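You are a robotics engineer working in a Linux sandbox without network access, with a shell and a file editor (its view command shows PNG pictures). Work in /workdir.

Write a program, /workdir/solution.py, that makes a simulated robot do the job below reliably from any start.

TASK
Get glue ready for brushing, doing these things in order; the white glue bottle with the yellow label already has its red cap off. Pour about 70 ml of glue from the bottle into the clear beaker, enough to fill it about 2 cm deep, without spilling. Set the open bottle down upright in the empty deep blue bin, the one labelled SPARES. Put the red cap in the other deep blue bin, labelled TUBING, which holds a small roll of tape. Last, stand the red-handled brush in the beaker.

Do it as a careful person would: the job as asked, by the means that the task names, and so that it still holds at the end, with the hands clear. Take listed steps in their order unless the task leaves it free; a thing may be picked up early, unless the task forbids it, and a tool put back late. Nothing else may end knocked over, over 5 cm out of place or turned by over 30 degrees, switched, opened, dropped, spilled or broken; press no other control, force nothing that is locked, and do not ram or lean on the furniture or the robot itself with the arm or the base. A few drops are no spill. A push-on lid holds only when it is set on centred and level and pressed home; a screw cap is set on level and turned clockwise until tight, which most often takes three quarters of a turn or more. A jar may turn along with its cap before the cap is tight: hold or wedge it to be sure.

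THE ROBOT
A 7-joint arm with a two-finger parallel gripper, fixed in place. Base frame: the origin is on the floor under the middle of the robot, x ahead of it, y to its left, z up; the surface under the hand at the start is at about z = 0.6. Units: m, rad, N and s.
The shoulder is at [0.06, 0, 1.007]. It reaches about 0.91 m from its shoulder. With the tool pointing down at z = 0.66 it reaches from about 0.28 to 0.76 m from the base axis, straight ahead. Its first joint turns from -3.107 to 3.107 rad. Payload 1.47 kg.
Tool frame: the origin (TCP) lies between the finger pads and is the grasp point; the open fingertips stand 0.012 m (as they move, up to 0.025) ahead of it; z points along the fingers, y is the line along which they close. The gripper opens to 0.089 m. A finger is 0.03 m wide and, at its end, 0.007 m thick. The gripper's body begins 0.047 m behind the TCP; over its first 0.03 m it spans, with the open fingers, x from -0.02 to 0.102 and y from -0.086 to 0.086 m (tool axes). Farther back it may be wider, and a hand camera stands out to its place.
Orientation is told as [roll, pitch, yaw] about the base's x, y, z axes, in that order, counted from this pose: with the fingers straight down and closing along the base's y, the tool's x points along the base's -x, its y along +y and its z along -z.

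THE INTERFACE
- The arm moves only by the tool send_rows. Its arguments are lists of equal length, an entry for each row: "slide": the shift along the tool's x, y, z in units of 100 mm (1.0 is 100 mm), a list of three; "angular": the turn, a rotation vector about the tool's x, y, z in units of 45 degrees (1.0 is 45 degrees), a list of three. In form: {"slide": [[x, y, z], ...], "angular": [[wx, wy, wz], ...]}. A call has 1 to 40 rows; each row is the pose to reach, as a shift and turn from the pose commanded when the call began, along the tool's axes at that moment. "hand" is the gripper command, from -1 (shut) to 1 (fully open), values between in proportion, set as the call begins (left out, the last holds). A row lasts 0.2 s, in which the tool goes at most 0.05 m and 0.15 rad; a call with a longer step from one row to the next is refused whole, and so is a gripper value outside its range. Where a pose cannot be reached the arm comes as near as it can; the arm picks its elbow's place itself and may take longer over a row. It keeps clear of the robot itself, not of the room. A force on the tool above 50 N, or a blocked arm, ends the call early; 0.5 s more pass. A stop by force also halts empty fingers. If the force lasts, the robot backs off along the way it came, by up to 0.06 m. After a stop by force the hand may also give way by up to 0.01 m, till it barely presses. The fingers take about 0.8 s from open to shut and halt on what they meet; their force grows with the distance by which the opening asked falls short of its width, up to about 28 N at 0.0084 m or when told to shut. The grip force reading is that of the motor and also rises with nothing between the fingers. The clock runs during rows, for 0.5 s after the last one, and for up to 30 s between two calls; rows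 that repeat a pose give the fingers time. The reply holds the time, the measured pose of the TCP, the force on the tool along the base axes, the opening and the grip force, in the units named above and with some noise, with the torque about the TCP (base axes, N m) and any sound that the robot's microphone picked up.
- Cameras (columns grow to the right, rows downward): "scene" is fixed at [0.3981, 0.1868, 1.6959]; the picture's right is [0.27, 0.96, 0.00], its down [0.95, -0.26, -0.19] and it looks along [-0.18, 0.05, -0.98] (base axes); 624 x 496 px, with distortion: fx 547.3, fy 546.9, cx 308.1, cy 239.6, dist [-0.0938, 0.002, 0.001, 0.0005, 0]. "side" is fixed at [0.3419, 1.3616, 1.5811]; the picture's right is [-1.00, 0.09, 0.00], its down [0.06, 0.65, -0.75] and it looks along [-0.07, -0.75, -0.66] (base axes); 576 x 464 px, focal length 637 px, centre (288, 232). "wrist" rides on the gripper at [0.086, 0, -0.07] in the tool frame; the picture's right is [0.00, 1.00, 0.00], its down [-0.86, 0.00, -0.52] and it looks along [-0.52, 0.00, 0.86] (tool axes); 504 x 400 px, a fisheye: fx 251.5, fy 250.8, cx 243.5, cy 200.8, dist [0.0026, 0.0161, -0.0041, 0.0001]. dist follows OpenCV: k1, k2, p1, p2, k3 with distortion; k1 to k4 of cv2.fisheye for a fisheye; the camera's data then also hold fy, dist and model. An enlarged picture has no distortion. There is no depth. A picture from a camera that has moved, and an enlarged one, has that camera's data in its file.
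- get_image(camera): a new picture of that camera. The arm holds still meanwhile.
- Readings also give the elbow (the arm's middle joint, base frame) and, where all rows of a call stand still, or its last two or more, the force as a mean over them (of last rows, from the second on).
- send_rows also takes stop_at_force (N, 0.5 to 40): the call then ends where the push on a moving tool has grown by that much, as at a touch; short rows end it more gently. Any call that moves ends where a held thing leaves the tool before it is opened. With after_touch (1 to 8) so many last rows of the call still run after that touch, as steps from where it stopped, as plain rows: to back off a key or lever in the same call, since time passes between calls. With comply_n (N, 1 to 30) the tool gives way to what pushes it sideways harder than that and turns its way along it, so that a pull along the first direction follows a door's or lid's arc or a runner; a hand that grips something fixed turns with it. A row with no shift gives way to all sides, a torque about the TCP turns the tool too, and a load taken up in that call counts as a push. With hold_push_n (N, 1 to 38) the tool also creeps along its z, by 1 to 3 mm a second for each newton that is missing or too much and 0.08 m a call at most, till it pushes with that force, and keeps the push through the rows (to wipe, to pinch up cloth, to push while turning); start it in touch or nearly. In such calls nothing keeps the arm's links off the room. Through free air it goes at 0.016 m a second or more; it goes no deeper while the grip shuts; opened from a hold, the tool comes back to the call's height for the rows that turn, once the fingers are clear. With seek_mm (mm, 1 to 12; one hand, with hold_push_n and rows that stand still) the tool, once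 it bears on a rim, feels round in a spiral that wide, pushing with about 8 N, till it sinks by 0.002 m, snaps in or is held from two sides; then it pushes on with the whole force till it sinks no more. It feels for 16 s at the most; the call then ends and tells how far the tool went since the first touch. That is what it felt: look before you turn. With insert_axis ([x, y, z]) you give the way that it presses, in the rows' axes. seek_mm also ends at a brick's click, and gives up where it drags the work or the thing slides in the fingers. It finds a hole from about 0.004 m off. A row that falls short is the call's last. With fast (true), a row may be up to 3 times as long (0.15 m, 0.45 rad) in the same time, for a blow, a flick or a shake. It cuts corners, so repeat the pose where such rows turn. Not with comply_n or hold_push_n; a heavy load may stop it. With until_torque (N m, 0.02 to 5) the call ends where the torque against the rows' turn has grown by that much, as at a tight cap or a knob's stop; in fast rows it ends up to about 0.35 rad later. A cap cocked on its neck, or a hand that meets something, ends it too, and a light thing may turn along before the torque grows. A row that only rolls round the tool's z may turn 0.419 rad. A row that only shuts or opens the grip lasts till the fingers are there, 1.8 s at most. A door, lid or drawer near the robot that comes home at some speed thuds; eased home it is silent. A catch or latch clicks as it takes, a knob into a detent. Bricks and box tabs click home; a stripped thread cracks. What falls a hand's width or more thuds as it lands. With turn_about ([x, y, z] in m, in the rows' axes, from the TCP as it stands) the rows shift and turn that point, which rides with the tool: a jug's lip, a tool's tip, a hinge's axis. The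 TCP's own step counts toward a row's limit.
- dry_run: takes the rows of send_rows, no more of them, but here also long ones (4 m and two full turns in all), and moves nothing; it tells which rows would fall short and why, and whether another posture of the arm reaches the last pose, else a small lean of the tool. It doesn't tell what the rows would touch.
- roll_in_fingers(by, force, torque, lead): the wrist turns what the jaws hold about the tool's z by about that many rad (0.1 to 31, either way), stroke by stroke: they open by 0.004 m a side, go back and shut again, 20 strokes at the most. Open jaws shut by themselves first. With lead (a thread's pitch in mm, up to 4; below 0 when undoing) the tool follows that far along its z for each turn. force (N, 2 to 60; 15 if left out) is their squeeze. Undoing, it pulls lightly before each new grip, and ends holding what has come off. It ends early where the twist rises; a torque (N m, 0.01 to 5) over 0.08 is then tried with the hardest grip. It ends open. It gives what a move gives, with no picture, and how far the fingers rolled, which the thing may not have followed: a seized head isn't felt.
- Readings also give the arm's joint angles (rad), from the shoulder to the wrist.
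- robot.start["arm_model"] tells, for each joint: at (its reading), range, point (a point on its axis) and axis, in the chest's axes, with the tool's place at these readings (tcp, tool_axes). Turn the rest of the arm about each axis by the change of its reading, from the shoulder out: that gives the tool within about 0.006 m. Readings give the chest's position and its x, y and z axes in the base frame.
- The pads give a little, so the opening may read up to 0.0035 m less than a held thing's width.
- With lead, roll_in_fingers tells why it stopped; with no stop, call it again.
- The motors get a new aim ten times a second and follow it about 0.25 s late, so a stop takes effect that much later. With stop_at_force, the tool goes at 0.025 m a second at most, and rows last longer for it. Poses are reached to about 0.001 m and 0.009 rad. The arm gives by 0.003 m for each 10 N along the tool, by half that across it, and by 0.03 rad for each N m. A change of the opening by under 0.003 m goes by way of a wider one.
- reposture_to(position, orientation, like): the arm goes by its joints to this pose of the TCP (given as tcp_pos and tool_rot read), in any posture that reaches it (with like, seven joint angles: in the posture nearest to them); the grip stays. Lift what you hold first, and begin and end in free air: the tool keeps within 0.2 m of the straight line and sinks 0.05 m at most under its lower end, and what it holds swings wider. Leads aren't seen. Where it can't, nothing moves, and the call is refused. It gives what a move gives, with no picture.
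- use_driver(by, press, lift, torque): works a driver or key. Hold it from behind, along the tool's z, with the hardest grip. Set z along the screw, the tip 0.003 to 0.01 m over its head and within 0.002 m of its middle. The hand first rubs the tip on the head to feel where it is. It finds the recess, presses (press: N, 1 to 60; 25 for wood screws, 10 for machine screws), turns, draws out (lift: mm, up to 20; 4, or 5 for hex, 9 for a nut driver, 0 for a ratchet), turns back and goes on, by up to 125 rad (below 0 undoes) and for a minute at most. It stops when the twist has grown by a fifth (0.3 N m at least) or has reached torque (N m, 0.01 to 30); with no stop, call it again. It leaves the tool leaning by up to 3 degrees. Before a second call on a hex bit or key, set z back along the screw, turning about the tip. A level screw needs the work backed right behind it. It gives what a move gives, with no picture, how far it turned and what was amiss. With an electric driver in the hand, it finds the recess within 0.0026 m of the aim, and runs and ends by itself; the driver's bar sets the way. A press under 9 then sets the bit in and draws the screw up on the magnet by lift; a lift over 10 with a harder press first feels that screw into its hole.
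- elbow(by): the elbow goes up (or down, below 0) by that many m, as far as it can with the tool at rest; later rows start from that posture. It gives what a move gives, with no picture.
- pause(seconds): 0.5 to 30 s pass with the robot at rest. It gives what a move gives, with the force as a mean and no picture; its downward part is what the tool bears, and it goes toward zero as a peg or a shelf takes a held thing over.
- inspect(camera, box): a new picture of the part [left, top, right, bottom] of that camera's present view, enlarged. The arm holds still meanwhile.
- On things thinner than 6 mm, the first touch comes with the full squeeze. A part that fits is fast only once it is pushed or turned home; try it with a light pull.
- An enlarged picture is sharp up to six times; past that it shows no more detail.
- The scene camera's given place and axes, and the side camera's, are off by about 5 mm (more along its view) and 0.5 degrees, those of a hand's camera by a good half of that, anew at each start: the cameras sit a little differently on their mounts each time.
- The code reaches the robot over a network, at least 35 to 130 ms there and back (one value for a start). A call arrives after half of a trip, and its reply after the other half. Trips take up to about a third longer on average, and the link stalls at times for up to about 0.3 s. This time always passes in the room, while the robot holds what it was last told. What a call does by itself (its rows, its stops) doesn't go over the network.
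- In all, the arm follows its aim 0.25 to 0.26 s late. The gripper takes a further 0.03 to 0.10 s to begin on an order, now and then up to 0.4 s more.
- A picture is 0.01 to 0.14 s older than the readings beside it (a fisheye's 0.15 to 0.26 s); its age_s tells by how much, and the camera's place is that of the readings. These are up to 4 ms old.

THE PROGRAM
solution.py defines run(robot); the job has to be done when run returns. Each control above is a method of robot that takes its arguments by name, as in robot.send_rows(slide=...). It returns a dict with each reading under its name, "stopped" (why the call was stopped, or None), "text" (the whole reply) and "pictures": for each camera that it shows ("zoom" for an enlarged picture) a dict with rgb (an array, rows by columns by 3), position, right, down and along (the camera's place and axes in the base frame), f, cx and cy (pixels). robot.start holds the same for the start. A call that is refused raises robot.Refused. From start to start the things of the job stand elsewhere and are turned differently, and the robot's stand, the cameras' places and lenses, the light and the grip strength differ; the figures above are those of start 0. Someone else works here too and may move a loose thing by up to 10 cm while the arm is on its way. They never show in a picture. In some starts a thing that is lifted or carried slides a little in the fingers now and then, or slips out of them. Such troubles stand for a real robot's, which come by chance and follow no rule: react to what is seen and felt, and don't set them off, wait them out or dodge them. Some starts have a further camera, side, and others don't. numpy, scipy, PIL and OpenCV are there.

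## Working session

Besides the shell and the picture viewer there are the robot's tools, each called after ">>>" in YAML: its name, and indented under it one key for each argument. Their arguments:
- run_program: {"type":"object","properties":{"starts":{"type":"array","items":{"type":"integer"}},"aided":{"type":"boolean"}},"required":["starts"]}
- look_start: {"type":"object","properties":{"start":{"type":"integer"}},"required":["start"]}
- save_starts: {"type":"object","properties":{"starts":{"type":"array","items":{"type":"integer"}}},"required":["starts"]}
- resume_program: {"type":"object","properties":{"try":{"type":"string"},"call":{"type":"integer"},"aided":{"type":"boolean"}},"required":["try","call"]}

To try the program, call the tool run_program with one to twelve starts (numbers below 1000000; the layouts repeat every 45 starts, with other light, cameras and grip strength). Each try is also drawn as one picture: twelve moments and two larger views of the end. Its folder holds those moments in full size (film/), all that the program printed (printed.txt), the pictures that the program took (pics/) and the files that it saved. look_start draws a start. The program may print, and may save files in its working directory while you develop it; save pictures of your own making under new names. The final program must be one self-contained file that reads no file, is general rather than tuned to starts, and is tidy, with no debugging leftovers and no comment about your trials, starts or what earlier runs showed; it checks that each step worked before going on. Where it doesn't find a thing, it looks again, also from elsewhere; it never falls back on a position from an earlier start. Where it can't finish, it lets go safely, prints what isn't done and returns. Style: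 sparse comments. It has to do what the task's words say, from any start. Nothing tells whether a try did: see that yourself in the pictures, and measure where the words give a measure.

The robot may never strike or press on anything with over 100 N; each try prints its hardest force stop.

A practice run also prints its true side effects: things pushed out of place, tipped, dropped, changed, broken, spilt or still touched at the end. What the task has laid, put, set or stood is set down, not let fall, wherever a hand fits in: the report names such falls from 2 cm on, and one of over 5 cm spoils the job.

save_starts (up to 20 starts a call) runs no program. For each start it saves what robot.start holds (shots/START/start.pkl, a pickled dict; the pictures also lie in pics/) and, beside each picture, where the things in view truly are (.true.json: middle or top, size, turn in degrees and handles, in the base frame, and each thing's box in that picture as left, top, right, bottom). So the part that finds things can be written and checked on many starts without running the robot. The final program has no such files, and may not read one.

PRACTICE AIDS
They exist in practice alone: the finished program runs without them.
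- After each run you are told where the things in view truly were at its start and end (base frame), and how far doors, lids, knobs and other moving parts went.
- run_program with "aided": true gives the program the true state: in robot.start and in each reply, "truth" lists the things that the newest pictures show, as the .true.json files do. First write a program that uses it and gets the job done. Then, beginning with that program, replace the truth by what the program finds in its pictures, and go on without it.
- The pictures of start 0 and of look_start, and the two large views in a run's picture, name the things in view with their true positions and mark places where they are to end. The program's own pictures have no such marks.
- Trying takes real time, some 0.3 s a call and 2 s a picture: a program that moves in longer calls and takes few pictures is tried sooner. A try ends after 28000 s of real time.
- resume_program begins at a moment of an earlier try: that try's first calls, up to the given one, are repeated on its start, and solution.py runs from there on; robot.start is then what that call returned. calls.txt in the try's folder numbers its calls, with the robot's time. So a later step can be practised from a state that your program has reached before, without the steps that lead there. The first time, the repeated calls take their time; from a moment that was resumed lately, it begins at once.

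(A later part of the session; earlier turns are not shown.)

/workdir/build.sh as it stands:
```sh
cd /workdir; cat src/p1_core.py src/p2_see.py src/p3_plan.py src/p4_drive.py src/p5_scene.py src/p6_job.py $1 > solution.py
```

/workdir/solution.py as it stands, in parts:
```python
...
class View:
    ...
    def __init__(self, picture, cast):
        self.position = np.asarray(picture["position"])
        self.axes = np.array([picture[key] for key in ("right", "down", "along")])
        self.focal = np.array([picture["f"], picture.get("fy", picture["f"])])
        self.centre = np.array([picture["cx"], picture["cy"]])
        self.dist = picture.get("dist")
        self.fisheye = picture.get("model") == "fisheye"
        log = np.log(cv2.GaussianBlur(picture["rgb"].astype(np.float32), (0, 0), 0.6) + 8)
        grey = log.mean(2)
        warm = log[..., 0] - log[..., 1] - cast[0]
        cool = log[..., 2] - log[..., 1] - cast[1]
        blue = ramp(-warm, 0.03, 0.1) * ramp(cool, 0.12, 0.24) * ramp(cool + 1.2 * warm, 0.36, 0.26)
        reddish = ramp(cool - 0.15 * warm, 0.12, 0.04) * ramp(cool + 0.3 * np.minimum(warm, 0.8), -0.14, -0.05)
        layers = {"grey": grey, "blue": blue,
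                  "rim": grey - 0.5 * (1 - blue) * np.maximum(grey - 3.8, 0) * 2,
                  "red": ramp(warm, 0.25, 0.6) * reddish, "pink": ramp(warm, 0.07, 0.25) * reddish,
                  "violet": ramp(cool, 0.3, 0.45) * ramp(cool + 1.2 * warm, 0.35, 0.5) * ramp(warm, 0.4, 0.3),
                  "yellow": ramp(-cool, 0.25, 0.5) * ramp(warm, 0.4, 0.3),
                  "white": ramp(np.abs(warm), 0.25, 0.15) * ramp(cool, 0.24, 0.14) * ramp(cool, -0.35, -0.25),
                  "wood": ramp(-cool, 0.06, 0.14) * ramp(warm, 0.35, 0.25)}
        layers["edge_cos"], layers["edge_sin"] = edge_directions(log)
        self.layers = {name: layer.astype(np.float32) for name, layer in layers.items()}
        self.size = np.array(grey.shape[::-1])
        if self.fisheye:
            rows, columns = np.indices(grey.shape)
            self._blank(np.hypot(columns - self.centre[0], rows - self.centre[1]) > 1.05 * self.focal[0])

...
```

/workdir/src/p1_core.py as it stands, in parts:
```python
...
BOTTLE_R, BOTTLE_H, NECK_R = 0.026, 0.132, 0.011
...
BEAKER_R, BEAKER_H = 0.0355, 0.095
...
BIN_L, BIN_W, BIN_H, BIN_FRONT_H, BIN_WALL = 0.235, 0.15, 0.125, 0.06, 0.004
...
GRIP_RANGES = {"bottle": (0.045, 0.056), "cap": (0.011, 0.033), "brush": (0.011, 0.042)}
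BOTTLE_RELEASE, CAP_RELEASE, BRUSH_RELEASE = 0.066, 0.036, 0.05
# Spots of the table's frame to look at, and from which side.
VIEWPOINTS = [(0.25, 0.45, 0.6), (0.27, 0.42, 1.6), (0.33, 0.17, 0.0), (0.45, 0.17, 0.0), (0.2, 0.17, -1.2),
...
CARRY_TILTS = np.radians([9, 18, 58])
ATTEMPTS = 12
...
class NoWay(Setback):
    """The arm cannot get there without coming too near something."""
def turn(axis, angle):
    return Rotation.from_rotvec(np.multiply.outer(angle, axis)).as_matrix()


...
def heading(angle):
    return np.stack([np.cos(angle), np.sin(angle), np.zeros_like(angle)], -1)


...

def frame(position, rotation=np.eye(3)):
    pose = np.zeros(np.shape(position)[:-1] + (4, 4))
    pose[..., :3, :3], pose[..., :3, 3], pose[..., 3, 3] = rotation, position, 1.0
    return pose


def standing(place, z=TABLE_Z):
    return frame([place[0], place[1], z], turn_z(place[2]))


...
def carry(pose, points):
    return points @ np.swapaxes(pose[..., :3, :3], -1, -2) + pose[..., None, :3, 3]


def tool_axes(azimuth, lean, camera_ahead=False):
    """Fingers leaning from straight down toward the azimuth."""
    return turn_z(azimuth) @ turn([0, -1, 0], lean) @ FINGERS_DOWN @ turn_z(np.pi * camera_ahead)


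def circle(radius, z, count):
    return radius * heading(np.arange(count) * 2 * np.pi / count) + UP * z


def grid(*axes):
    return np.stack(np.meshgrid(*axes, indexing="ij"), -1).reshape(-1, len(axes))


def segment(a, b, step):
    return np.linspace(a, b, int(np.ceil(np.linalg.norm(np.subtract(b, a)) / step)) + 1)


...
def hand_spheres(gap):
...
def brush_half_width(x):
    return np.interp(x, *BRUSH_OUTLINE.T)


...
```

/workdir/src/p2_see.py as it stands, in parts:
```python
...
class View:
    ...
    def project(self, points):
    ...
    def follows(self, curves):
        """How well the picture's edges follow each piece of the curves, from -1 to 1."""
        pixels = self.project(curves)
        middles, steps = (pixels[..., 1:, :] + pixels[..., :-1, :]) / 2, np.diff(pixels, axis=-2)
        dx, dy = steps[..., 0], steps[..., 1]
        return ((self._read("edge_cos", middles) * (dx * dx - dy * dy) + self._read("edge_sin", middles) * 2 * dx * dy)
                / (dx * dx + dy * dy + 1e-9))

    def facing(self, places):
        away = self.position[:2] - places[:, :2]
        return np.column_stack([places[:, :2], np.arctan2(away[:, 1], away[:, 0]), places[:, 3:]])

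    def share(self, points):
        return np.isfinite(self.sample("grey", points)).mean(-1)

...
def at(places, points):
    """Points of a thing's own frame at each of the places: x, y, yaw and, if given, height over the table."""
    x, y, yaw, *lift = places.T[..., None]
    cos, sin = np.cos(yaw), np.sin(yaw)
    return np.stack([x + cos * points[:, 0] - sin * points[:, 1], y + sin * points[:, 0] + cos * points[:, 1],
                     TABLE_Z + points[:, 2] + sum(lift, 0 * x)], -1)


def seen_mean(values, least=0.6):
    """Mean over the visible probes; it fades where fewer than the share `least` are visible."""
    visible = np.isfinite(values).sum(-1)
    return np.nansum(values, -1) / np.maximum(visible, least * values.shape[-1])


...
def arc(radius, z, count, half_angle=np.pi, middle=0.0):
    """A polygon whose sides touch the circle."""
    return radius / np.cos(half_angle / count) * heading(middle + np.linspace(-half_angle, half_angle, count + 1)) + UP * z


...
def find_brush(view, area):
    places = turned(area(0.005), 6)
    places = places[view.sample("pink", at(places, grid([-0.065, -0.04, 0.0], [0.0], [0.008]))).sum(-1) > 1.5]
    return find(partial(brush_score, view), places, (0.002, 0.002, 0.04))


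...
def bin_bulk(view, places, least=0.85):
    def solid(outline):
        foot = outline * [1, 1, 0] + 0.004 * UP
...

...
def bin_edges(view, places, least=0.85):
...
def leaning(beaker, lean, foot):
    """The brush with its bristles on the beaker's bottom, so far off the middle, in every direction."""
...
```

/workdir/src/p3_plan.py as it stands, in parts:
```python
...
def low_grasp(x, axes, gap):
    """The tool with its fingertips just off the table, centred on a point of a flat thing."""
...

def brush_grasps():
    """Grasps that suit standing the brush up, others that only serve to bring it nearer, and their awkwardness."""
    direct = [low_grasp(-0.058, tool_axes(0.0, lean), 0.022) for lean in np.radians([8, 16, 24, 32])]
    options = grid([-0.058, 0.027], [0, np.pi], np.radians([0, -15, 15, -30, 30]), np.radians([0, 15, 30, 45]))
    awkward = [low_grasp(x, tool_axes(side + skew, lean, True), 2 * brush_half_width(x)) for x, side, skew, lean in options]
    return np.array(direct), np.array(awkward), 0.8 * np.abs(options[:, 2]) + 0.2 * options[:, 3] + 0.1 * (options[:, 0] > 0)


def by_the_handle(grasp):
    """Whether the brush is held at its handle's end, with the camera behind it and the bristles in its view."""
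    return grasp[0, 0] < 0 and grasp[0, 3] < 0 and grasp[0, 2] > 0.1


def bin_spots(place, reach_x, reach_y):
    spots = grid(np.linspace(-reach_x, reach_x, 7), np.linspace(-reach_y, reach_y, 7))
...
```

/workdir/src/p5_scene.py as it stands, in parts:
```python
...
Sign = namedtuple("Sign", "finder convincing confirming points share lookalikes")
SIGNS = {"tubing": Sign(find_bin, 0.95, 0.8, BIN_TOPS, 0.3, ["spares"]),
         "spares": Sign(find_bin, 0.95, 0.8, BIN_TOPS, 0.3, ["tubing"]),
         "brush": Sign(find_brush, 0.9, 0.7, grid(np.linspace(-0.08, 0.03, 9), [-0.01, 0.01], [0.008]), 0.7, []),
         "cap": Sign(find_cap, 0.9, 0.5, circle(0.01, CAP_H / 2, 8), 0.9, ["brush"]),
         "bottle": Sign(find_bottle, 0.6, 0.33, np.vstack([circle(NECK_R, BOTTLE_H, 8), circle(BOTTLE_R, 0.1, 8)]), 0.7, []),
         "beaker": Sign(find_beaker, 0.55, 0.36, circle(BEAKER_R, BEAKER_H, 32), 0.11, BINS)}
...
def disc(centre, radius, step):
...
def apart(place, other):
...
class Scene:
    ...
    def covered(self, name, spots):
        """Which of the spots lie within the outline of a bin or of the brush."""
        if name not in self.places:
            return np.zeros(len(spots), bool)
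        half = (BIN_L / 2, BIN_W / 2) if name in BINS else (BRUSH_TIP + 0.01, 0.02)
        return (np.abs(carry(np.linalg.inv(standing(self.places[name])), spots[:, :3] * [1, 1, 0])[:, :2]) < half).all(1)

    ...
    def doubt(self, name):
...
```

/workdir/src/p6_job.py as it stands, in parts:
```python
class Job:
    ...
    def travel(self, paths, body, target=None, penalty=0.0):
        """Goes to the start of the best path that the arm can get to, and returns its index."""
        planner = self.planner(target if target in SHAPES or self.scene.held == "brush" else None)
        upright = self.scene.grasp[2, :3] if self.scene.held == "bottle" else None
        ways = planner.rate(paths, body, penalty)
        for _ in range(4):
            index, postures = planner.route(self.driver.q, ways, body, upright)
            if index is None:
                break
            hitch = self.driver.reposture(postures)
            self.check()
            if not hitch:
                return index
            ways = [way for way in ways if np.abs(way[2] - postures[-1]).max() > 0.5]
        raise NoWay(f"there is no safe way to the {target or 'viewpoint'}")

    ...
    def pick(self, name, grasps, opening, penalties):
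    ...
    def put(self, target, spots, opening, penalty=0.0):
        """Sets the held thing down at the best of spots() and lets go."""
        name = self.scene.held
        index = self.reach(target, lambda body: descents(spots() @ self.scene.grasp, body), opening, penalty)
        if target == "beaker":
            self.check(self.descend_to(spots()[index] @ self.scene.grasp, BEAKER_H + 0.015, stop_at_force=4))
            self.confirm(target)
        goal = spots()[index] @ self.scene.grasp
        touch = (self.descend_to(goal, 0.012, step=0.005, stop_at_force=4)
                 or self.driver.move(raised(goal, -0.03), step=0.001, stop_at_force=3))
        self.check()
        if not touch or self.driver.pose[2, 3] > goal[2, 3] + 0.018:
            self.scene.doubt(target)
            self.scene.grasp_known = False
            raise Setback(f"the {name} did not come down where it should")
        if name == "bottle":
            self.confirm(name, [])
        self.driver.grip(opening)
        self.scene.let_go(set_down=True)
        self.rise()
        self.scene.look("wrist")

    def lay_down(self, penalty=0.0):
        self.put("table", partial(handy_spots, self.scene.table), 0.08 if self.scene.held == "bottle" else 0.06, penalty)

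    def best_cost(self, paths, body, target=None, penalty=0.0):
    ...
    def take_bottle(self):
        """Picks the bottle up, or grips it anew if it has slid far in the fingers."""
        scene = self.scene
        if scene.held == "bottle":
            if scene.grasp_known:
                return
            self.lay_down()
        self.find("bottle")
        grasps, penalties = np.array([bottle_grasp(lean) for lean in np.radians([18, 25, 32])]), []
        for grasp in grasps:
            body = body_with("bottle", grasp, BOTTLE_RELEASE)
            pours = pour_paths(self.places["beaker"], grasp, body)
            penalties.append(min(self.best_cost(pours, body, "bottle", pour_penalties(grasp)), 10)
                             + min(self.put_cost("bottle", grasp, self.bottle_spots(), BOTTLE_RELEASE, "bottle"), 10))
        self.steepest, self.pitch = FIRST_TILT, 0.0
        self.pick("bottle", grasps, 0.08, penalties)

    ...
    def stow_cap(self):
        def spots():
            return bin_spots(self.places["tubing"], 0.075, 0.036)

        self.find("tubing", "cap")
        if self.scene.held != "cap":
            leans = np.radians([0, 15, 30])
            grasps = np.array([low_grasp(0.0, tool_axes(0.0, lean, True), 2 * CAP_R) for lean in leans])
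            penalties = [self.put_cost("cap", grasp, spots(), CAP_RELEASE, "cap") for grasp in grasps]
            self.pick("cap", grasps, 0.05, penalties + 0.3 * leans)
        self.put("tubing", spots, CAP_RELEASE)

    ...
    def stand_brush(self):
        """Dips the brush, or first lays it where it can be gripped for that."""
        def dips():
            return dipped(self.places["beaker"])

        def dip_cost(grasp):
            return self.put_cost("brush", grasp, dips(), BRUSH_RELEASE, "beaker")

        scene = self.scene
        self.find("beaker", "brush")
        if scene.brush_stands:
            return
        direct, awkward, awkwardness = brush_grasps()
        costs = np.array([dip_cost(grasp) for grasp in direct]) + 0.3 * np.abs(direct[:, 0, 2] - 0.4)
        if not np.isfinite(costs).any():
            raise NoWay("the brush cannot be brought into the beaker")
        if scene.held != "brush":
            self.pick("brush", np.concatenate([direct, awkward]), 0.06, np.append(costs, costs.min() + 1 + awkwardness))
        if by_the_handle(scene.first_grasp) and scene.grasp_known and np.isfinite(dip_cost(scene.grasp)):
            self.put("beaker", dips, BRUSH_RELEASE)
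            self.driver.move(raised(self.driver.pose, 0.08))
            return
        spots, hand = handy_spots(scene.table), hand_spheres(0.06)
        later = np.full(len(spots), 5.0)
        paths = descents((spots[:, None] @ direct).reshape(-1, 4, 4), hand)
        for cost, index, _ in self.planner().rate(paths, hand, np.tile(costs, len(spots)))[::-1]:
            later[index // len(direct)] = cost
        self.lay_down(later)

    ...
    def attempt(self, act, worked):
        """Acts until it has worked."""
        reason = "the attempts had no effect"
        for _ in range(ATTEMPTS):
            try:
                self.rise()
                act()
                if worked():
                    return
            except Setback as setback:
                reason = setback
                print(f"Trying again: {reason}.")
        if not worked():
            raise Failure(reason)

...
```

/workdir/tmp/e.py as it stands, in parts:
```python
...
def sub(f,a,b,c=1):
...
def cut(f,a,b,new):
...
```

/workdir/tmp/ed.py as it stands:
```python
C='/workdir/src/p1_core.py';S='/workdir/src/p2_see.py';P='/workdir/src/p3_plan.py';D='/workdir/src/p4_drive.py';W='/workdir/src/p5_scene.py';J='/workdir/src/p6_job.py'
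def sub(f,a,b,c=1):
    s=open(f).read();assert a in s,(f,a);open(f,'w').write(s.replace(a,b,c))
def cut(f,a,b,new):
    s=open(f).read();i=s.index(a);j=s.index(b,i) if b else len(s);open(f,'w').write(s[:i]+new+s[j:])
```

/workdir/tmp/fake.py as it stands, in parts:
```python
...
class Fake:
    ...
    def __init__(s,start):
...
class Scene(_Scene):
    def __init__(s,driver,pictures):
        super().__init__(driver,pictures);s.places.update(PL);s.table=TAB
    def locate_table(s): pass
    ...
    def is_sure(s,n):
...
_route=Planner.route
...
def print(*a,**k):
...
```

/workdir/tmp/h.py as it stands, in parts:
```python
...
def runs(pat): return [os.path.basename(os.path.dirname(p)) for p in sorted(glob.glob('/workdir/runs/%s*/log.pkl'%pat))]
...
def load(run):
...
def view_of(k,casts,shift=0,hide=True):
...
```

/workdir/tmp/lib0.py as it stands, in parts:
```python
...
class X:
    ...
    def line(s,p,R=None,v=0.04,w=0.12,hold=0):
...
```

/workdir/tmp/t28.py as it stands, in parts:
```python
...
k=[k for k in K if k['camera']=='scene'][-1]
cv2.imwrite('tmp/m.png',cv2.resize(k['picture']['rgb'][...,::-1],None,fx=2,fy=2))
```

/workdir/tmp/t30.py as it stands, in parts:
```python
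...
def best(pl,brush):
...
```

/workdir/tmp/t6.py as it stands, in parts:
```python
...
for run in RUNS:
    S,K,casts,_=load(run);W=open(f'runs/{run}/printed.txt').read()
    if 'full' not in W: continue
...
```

```bash
cd /workdir; cat tmp/ed.py > tmp/e.py; cat >> tmp/e.py <<'EOF'
cut(P,"def brush_grasps","def by_the_handle",'''def brush_grasps():
    """Grasps that suit standing the brush up, others that only serve to bring it nearer, and their awkwardness."""
    direct = [low_grasp(-0.058, tool_axes(0.0, lean), 0.022) for lean in np.radians([8, 16, 24, 32])]
    awkward, awkwardness = [], []
    for x, side, skew, lean, roll in product([-0.066, -0.05, 0.027, 0.06], [0, np.pi], [0, -0.2, 0.2, -0.45, 0.45],
                                             np.radians([-15, 0, 15, 30, 45]), [0, -0.14, 0.14]):
        width = 2 * brush_half_width(x)
        if width / np.cos(skew) + 0.03 * np.tan(abs(skew)) < BRUSH_OPENING - 0.007:
            awkward.append(low_grasp(x, tool_axes(side + skew, lean, True) @ turn([1, 0, 0], roll), width))
            awkwardness.append(0.8 * abs(skew) + 0.4 * abs(lean) + 2 * abs(roll) + 0.1 * (x > 0) + 0.3 * (x > 0.04))
    return np.array(direct), np.array(awkward), np.array(awkwardness)


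''')
sub(C,"BOTTLE_RELEASE, CAP_RELEASE, BRUSH_RELEASE = 0.066, 0.036, 0.05\n","BOTTLE_OPENING, CAP_OPENING, BRUSH_OPENING = 0.08, 0.05, 0.054\nBOTTLE_RELEASE, CAP_RELEASE, BRUSH_RELEASE = 0.066, 0.036, 0.05\n")
sub(J,'0.08 if self.scene.held == "bottle" else 0.06, penalty)','opening, penalty)')
sub(J,'''    def lay_down(self, penalty=0.0):
''','''    def lay_down(self, penalty=0.0):
        opening = BOTTLE_OPENING if self.scene.held == "bottle" else BRUSH_OPENING
''')
sub(J,'self.pick("bottle", grasps, 0.08,','self.pick("bottle", grasps, BOTTLE_OPENING,')
sub(J,'self.pick("cap", grasps, 0.05,','self.pick("cap", grasps, CAP_OPENING,')
sub(J,'''            self.pick("brush", np.concatenate([direct, awkward]), 0.06, np.append(costs, costs.min() + 1 + awkwardness))
''','''            penalties = np.append(costs, costs.min() + 1 + awkwardness)
            self.pick("brush", np.concatenate([direct, awkward]), BRUSH_OPENING, penalties)
''')
sub(J,"hand_spheres(0.06)","hand_spheres(BRUSH_OPENING)")
sub(J,'''        raise NoWay(f"there is no safe way to the {target or''','''        if target in self.places:
            self.scene.doubt(target)
        raise NoWay(f"there is no safe way to the {target or''')
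sub(J,'''        reason = "the attempts had no effect"
        for _ in range(ATTEMPTS):
            try:''','''        reason, left = "the attempts had no effect", ATTEMPTS
        while left > 0:
            left -= 1
            try:''')
sub(J,'''                reason = setback
''','''                reason, left = setback, left - 3 * isinstance(setback, NoWay)
''')
sub(W,"half = (BIN_L / 2, BIN_W / 2) if","half = (BIN_L / 2 + 0.005, BIN_W / 2 + 0.005) if")
sub('/workdir/tmp/fake.py',"super().__init__(driver,pictures);","super().__init__(driver,pictures);")
EOF
python3 tmp/e.py; cat > tmp/t31.py <<'EOF'
exec(open('tmp/h.py').read())
for run in runs('011')+runs('010'):
    S,K,casts,_=load(run);o=[]
    for k in K:
        if k['camera']!='wrist' or k['held'] or 'brush' not in k['true'] or k['pose'][2,3]>.72: continue
        t=k['true']['brush'];tp=np.array([*t['centre'][:2],np.radians(t['yaw'])])
        if np.linalg.norm(tp[:2]-k['pose'][:2,3])>.1: continue
        v=view_of(k,casts);sh=v.share(at(tp[None],SIGNS['brush'].points))[0];pl,sc=find_brush(v,lambda st:disc(tp,.006,.003))
        o.append('%s%.2f/%.2f/%s'%('L' if k['pose'][2,3]<.65 else '',sh,sc,'-' if pl is None else '%.0f'%(1000*apart(pl,tp))))
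    print(run,*o)
EOF
export OMP_NUM_THREADS=1; python3 tmp/t31.py & python3 tmp/fake.py '[1,6,13,18,26,39]' | sed -E 's/.*tubi\([^)]*\)//'; wait
```

```text
011_start1 1.00/1.21/3 L1.00/1.13/1 1.00/1.23/1 L1.00/1.10/6 1.00/1.22/1 L1.00/0.96/2
011_start10 1.00/1.18/1 L1.00/0.92/5
011_start12 1.00/1.04/0 L1.00/0.82/1
011_start14 1.00/1.20/3 L1.00/1.19/1
011_start15 0.83/0.96/2 L0.56/0.20/4 1.00/1.21/1 L1.00/1.11/3
011_start16 1.00/1.13/3 L1.00/1.02/4
011_start17 1.00/1.23/2 L1.00/1.14/2 1.00/1.13/1 L1.00/0.81/2
011_start19 1.00/1.24/1 1.00/1.25/1 L0.89/1.23/2 1.00/1.23/2 1.00/1.22/1 L1.00/0.98/2
011_start4 1.00/1.21/2 1.00/1.24/0 L1.00/1.12/0 1.00/1.21/2 L1.00/1.16/1 1.00/1.00/1 L0.89/0.93/1 1.00/1.18/1 L1.00/1.02/5 1.00/1.16/1 L1.00/0.97/1
011_start5 0.89/1.11/2 L0.61/0.00/- 1.00/1.25/2 L1.00/1.23/3 1.00/1.24/1 L1.00/1.03/1
011_start6
011_start8
010_start13 1.00/1.23/2 L1.00/1.10/2 1.00/1.24/1 L1.00/1.14/4
010_start21 1.00/1.24/2 L1.00/1.09/1 1.00/1.20/2 L1.00/0.92/1 1.00/1.19/1 L1.00/0.91/1
010_start26 0.89/1.05/1 L0.67/0.00/- 1.00/1.24/1 L0.89/1.16/2 1.00/1.15/2 1.00/1.16/2 L1.00/0.95/5
010_start3 1.00/1.24/2 1.00/1.23/2 L1.00/1.10/1
 brus(15,78,0.64) brush L-15 tabl(69,92,0.28) brus(27,111,0.90) brush L24 [2] beak(81,127,0.65) !All four steps are done.! n110 t24
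 [2] brus(6,97,0.32) brush L-15 tabl(62,110,0.74) brus(37,146,0.73) brush L24 [2] beak(126,141,0.71) !All four steps are done.! n115 t25
 brus(23,55,0.26) brush L-30 [2] tabl(35,89,0.53) brus(30,141,0.41) brush L8 [2] beak(90,100,0.48) !All four steps are done.! n114 t24
 brus(11,93,0.43) brush L-15 tabl(65,118,0.54) brus(49,108,0.41) brush L24 beak(154,145,0.29) !All four steps are done.! n111 t47
 brus(19,77,0.24) brush L-45 tabl(45,95,0.50) [2] brus(49,123,0.89) brush L24 [2] beak(80,123,0.76) !All four steps are done.! n114 t26
 brus(22,106,0.19) brush L-15 tabl(65,127,0.64) brus(49,75,0.77) brush L24 [2] beak(92,131,0.69) !All four steps are done.! n106 t27
```

```bash
cd /workdir; cat > tmp/t32.py <<'EOF'
exec(open('tmp/h.py').read())
tiles=[]
for run in ['011_start15','011_start12','011_start1','011_start16','010_start26','011_start10']:
    S,K,casts,_=load(run);best=None;seen=False
    for i,k in enumerate(K):
        seen|=k['held']=='cap'
        if not seen or k['camera']!='wrist' or 'beaker' not in k['true'] or k['held']=='brush' : continue
        c=np.array(k['true']['beaker']['centre']);p=k['picture']['position'];d=np.linalg.norm(p-c);v=view_of(k,casts)
        tp=np.array([*c[:2],0]);sh=v.share(at(tp[None],np.vstack([circle(BEAKER_R,z,12) for z in (0,.02,.095)])))[0]
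        s=np.hypot(*(p-c)[:2])/d/d*(sh>.95)
        if best is None or s>best[0]: best=(s,i,v,k,tp)
    s,i,v,k,tp=best;tp=v.facing(tp[None])[0]
    # rectified: vertical plane through the near wall
    us,zs=np.linspace(-.05,.05,300),np.linspace(.07,-.03,300)
    U,Z=np.meshgrid(us,zs);X=np.sqrt(np.clip(.034**2-U**2,0,1));pts=at(tp[None],np.column_stack([X.ravel(),U.ravel(),Z.ravel()]))[0]
    px=v.project(pts).reshape(300,300,2).astype(np.float32);im=cv2.remap(k['picture']['rgb'],px,None,cv2.INTER_CUBIC)[...,::-1].copy()
    im=cv2.resize(im,(450,450))
    for z in 0,10,20,30,40:
        y=int((70-z)*4.5);cv2.line(im,(0,y),(50,y),(0,0,255),1);cv2.line(im,(400,y),(450,y),(0,0,255),1);cv2.putText(im,str(z),(2,y-2),0,.45,(0,0,255))
    cv2.putText(im,'%s %s'%(run,[l for l in open(f'runs/{run}/printed.txt') if 'Poured' in l][0][7:12]),(60,20),0,.6,(255,0,0),2);tiles.append(im)
cv2.imwrite('tmp/m.png',np.vstack([np.hstack(tiles[:3]),np.hstack(tiles[3:])]))
EOF
python3 tmp/t32.py
```

```text
(no output)
```

View /workdir/tmp/m.png

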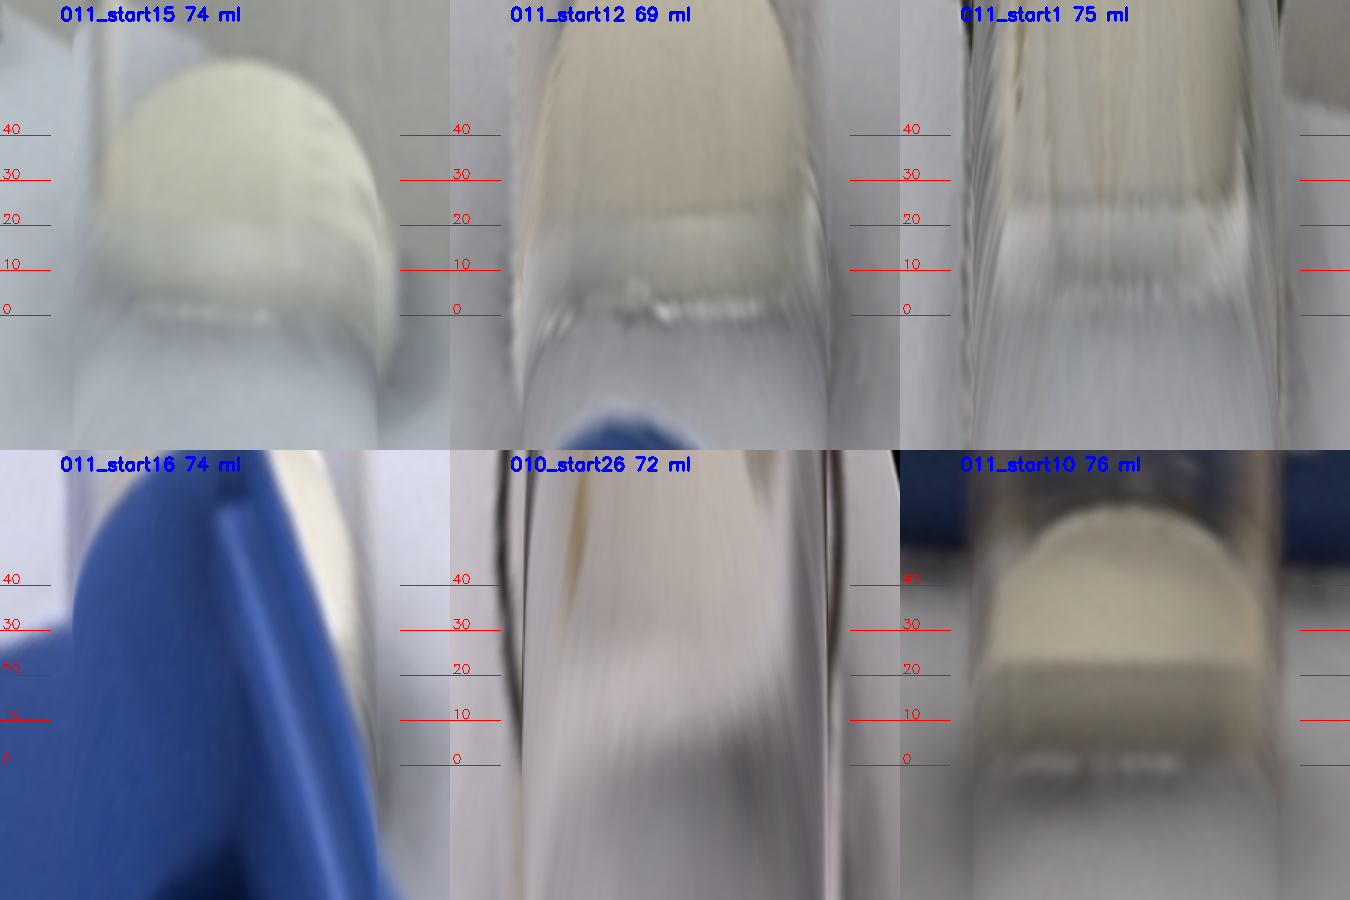

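```bash
cd /workdir; bash build.sh; awk 'length>120{print FILENAME": "FNR": "length}' src/*.py; python3 - <<'EOF'
import ast,re,collections
s=open('/workdir/solution.py').read();t=ast.parse(s)
names=[n.name for n in ast.walk(t) if isinstance(n,(ast.FunctionDef,ast.ClassDef))]
names+=[x.id for n in t.body if isinstance(n,ast.Assign) for x in ast.walk(n) if isinstance(x,ast.Name) and isinstance(x.ctx,ast.Store)]
names+=[a.name for n in t.body if isinstance(n,ast.ImportFrom) for a in n.names]
names+=[n.attr for n in ast.walk(t) if isinstance(n,ast.Attribute) and isinstance(n.ctx,ast.Store)]
print([n for n in set(names) if len(re.findall(r'\b%s\b'%n,s))<2])
for l in re.findall(r'"(\w+)":',s[s.index('layers = {'):s.index('layers["edge_cos"]')]): print(l,s.count('"%s"'%l),end='; ')
EOF
wc -l solution.py
```

```text
src/p2_see.py: 127: 123
src/p2_see.py: 286: 122
src/p2_see.py: 287: 123
src/p2_see.py: 312: 123
src/p2_see.py: 457: 123
src/p3_plan.py: 109: 121
src/p4_drive.py: 11: 121
src/p4_drive.py: 40: 121
src/p5_scene.py: 9: 125
src/p5_scene.py: 62: 121
src/p5_scene.py: 167: 127
src/p6_job.py: 68: 122
['run']
grey 9; blue 7; rim 2; red 6; pink 10; violet 3; yellow 3; white 3; wood 2; 1586 solution.py
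```

```bash
cd /workdir; awk 'length>120{print FILENAME": "FNR": "$0}' src/*.py
```

```text
src/p2_see.py: 127:     return radius / np.cos(half_angle / count) * heading(middle + np.linspace(-half_angle, half_angle, count + 1)) + UP * z
src/p2_see.py: 286: BIN_FOOT = np.vstack([segment(a, b, 0.02) for a, b in pairwise([(1, 1, 1), (-1, 1, 1), (-1, -1, 1), (1, -1, 1), (1, 1, 1)]
src/p2_see.py: 287:                                                                * np.array([BIN_L / 2 - 0.002, BIN_W / 2 - 0.002, 0.003]))])
src/p2_see.py: 312:         return bin_edges(view, places) + 0.5 * bin_bulk(view, places) + 0.5 * seen_mean(view.follows(at(places, BIN_FOOT)))
src/p2_see.py: 457:     poses = np.concatenate([leaning(beaker, lean, foot) for lean, foot in grid([0.25, 0.35, 0.42, 0.49], [-0.02, -0.012])])
src/p3_plan.py: 109:         routes = (self._route(start, ways, body, upright, limit) for limit in CARRY_TILTS[-1 if upright is None else 0:])
src/p4_drive.py: 11:         self.pose, self.q, self.gap = frame(reply["tcp_pos"], axes), np.array(reply["joint angles"]), reply["finger_gap"]
src/p4_drive.py: 40:         legs = [np.linspace(a, b, int(np.abs(b - a).max() / 0.6) + 2)[1:] for a, b in zip([self.q, *postures], postures)]
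src/p5_scene.py: 9:          "bottle": Sign(find_bottle, 0.6, 0.33, np.vstack([circle(NECK_R, BOTTLE_H, 8), circle(BOTTLE_R, 0.1, 8)]), 0.7, []),
src/p5_scene.py: 62:         return (np.abs(carry(np.linalg.inv(standing(self.places[name])), spots[:, :3] * [1, 1, 0])[:, :2]) < half).all(1)
src/p5_scene.py: 167:         close = name in ("beaker", "bottle") and np.linalg.norm(at(known[None], sign.points)[0].mean(0) - view.position) < 0.13
src/p6_job.py: 68:             if all(scene.is_sure(name) or name == scene.held or name == "brush" and scene.brush_stands for name in names):
```

```bash
cd /workdir; grep -n "arc(" src/*.py | grep -v "def arc" | cut -c1-150; cat tmp/ed.py > tmp/e.py; cat >> tmp/e.py <<'EOF'
sub(S,"def arc(radius, z, count, half_angle=np.pi, middle=0.0):","def arc(radius, z, count, half_angle=np.pi):")
sub(S,"heading(middle + np.linspace(","heading(np.linspace(")
cut(S,"BIN_FOOT = ","\n\ndef bin_bulk",'''BIN_CORNERS = np.multiply([(1, 1, 1), (-1, 1, 1), (-1, -1, 1), (1, -1, 1), (1, 1, 1)],
                          (BIN_L / 2 - 0.002, BIN_W / 2 - 0.002, 0.003))
BIN_FOOT = np.vstack([segment(a, b, 0.02) for a, b in pairwise(BIN_CORNERS)])
''')
sub(S,"        return bin_edges(view, places) + 0.5 * bin_bulk(view, places) + 0.5 * seen_mean(view.follows(at(places, BIN_FOOT)))\n",
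"        foot = seen_mean(view.follows(at(places, BIN_FOOT)))\n        return bin_edges(view, places) + 0.5 * bin_bulk(view, places) + 0.5 * foot\n")
sub(S,"    poses = np.concatenate([leaning(beaker, lean, foot) for lean, foot in grid([0.25, 0.35, 0.42, 0.49], [-0.02, -0.012])])\n",
"    stances = product([0.25, 0.35, 0.42, 0.49], [-0.02, -0.012])\n    poses = np.concatenate([leaning(beaker, lean, foot) for lean, foot in stances])\n")
sub(P,"        routes = (self._route(start, ways, body, upright, limit) for limit in CARRY_TILTS[-1 if upright is None else 0:])\n",
"        limits = [np.pi] if upright is None else CARRY_TILTS\n        routes = (self._route(start, ways, body, upright, limit) for limit in limits)\n")
sub(D,'''        self.pose, self.q, self.gap = frame(reply["tcp_pos"], axes), np.array(reply["joint angles"]), reply["finger_gap"]
''','''        self.pose = frame(reply["tcp_pos"], axes)
        self.q, self.gap = np.array(reply["joint angles"]), reply["finger_gap"]
''')
sub(D,"zip([self.q, *postures], postures)","pairwise([self.q, *postures])")
sub(P,"zip(chain, chain[1:])","pairwise(chain)")
sub(W,'''Sign(find_bottle, 0.6, 0.33, np.vstack([circle(NECK_R, BOTTLE_H, 8), circle(BOTTLE_R, 0.1, 8)]), 0.7, []),''','''Sign(find_bottle, 0.6, 0.33, BOTTLE_TOP, 0.7, []),''')
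sub(W,"# How a thing is told:","BOTTLE_TOP = np.vstack([circle(NECK_R, BOTTLE_H, 8), circle(BOTTLE_R, 0.1, 8)])\n# How a thing is told:")
sub(W,"        return (np.abs(carry(np.linalg.inv(standing(self.places[name])), spots[:, :3] * [1, 1, 0])[:, :2]) < half).all(1)\n",
"        local = carry(np.linalg.inv(standing(self.places[name])), spots[:, :3] * [1, 1, 0])\n        return (np.abs(local[:, :2]) < half).all(1)\n")
sub(W,'''        close = name in ("beaker", "bottle") and np.linalg.norm(at(known[None], sign.points)[0].mean(0) - view.position) < 0.13
''','''        distance = np.linalg.norm(at(known[None], sign.points)[0].mean(0) - view.position)
        close = name in ("beaker", "bottle") and distance < 0.13
''')
sub(J,'''            if all(scene.is_sure(name) or name == scene.held or name == "brush" and scene.brush_stands for name in names):
''','''            if all(scene.is_sure(name) or scene.is_off_table(name) for name in names):
''')
sub(J,"if name not in self.places and name != self.scene.held and not self.scene.brush_stands:","if name not in self.places and not self.scene.is_off_table(name):")
sub(W,"    def covered(self",'''    def is_off_table(self, name):
        return name == self.held or name == "brush" and self.brush_stands

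    def covered(self''')
EOF
python3 tmp/e.py; awk 'length>120{print FILENAME": "FNR": "$0}' src/*.py; export OMP_NUM_THREADS=1; python3 tmp/fake.py '[4]' & python3 tmp/t11.py 'range(20,24)' ; wait; bash build.sh exp/spy.py
```

```text
src/p2_see.py:236:    band = np.vstack([arc(BOTTLE_R, z, 4, 0.9) for z in (0.03, 0.045, 0.06, 0.076)])
src/p2_see.py:242:        mouth = seen_mean(view.follows(at(places, arc(NECK_R - 0.001, BOTTLE_H, 16))))
src/p2_see.py:243:        top = seen_mean(view.follows(at(places, arc(BOTTLE_R, 0.1, 20))))
src/p2_see.py:258:        return seen_mean(view.follows(at(places, arc(BEAKER_R - 0.0005, BEAKER_H - 0.001, count))), least)
src/p2_see.py:412:    mouth = [arc(radius, BOTTLE_H, 28) for radius in (NECK_R, NECK_R - 0.002)]
src/p2_see.py:413:    body = [arc(BOTTLE_R, z, 6, 0.6) for z in (0.002, 0.083, 0.1)]
src/p2_see.py:414:    label, plain = (view.sample("yellow", carry(poses, np.vstack([arc(BOTTLE_R, z, 4, 0.3) for z in heights])))
20 [(2, 1.08)] T0,-0 tub- spa- bru2:1 cap2:2 bot2:1 bea2:2 tray3.5  t3+3
21 [(2, 0.82)] T1,-0 tub- spa- bru2:1 cap2:0 bot2:1 bea2:2 tray3.5  t3+2
22 [(2, 0.9)] T3,-0 tub- spa- bru2:3 cap1:2 bot1:2 bea2:2 tray3.0  t3+3
23 [(2, 0.93)] T5,-0 tub1:0 spa- bru1:8 cap1:9 bot2:1 bea1:8 tray3.6  t3+5
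4 None(127,77,0.82) bott(32,95,0.47) bottle L25 T17 [  0 -35   0   0] beak(8,61,0.21) !Poured 77 ml by weight.! T3 spar(17,91,0.96) [2] cap(22,57,0.16) cap L0 tubi(8,66,0.63) brus(49,123,0.42) brush L24 [2] beak(123,64,0.44) !All four steps are done.! n100 t36
```

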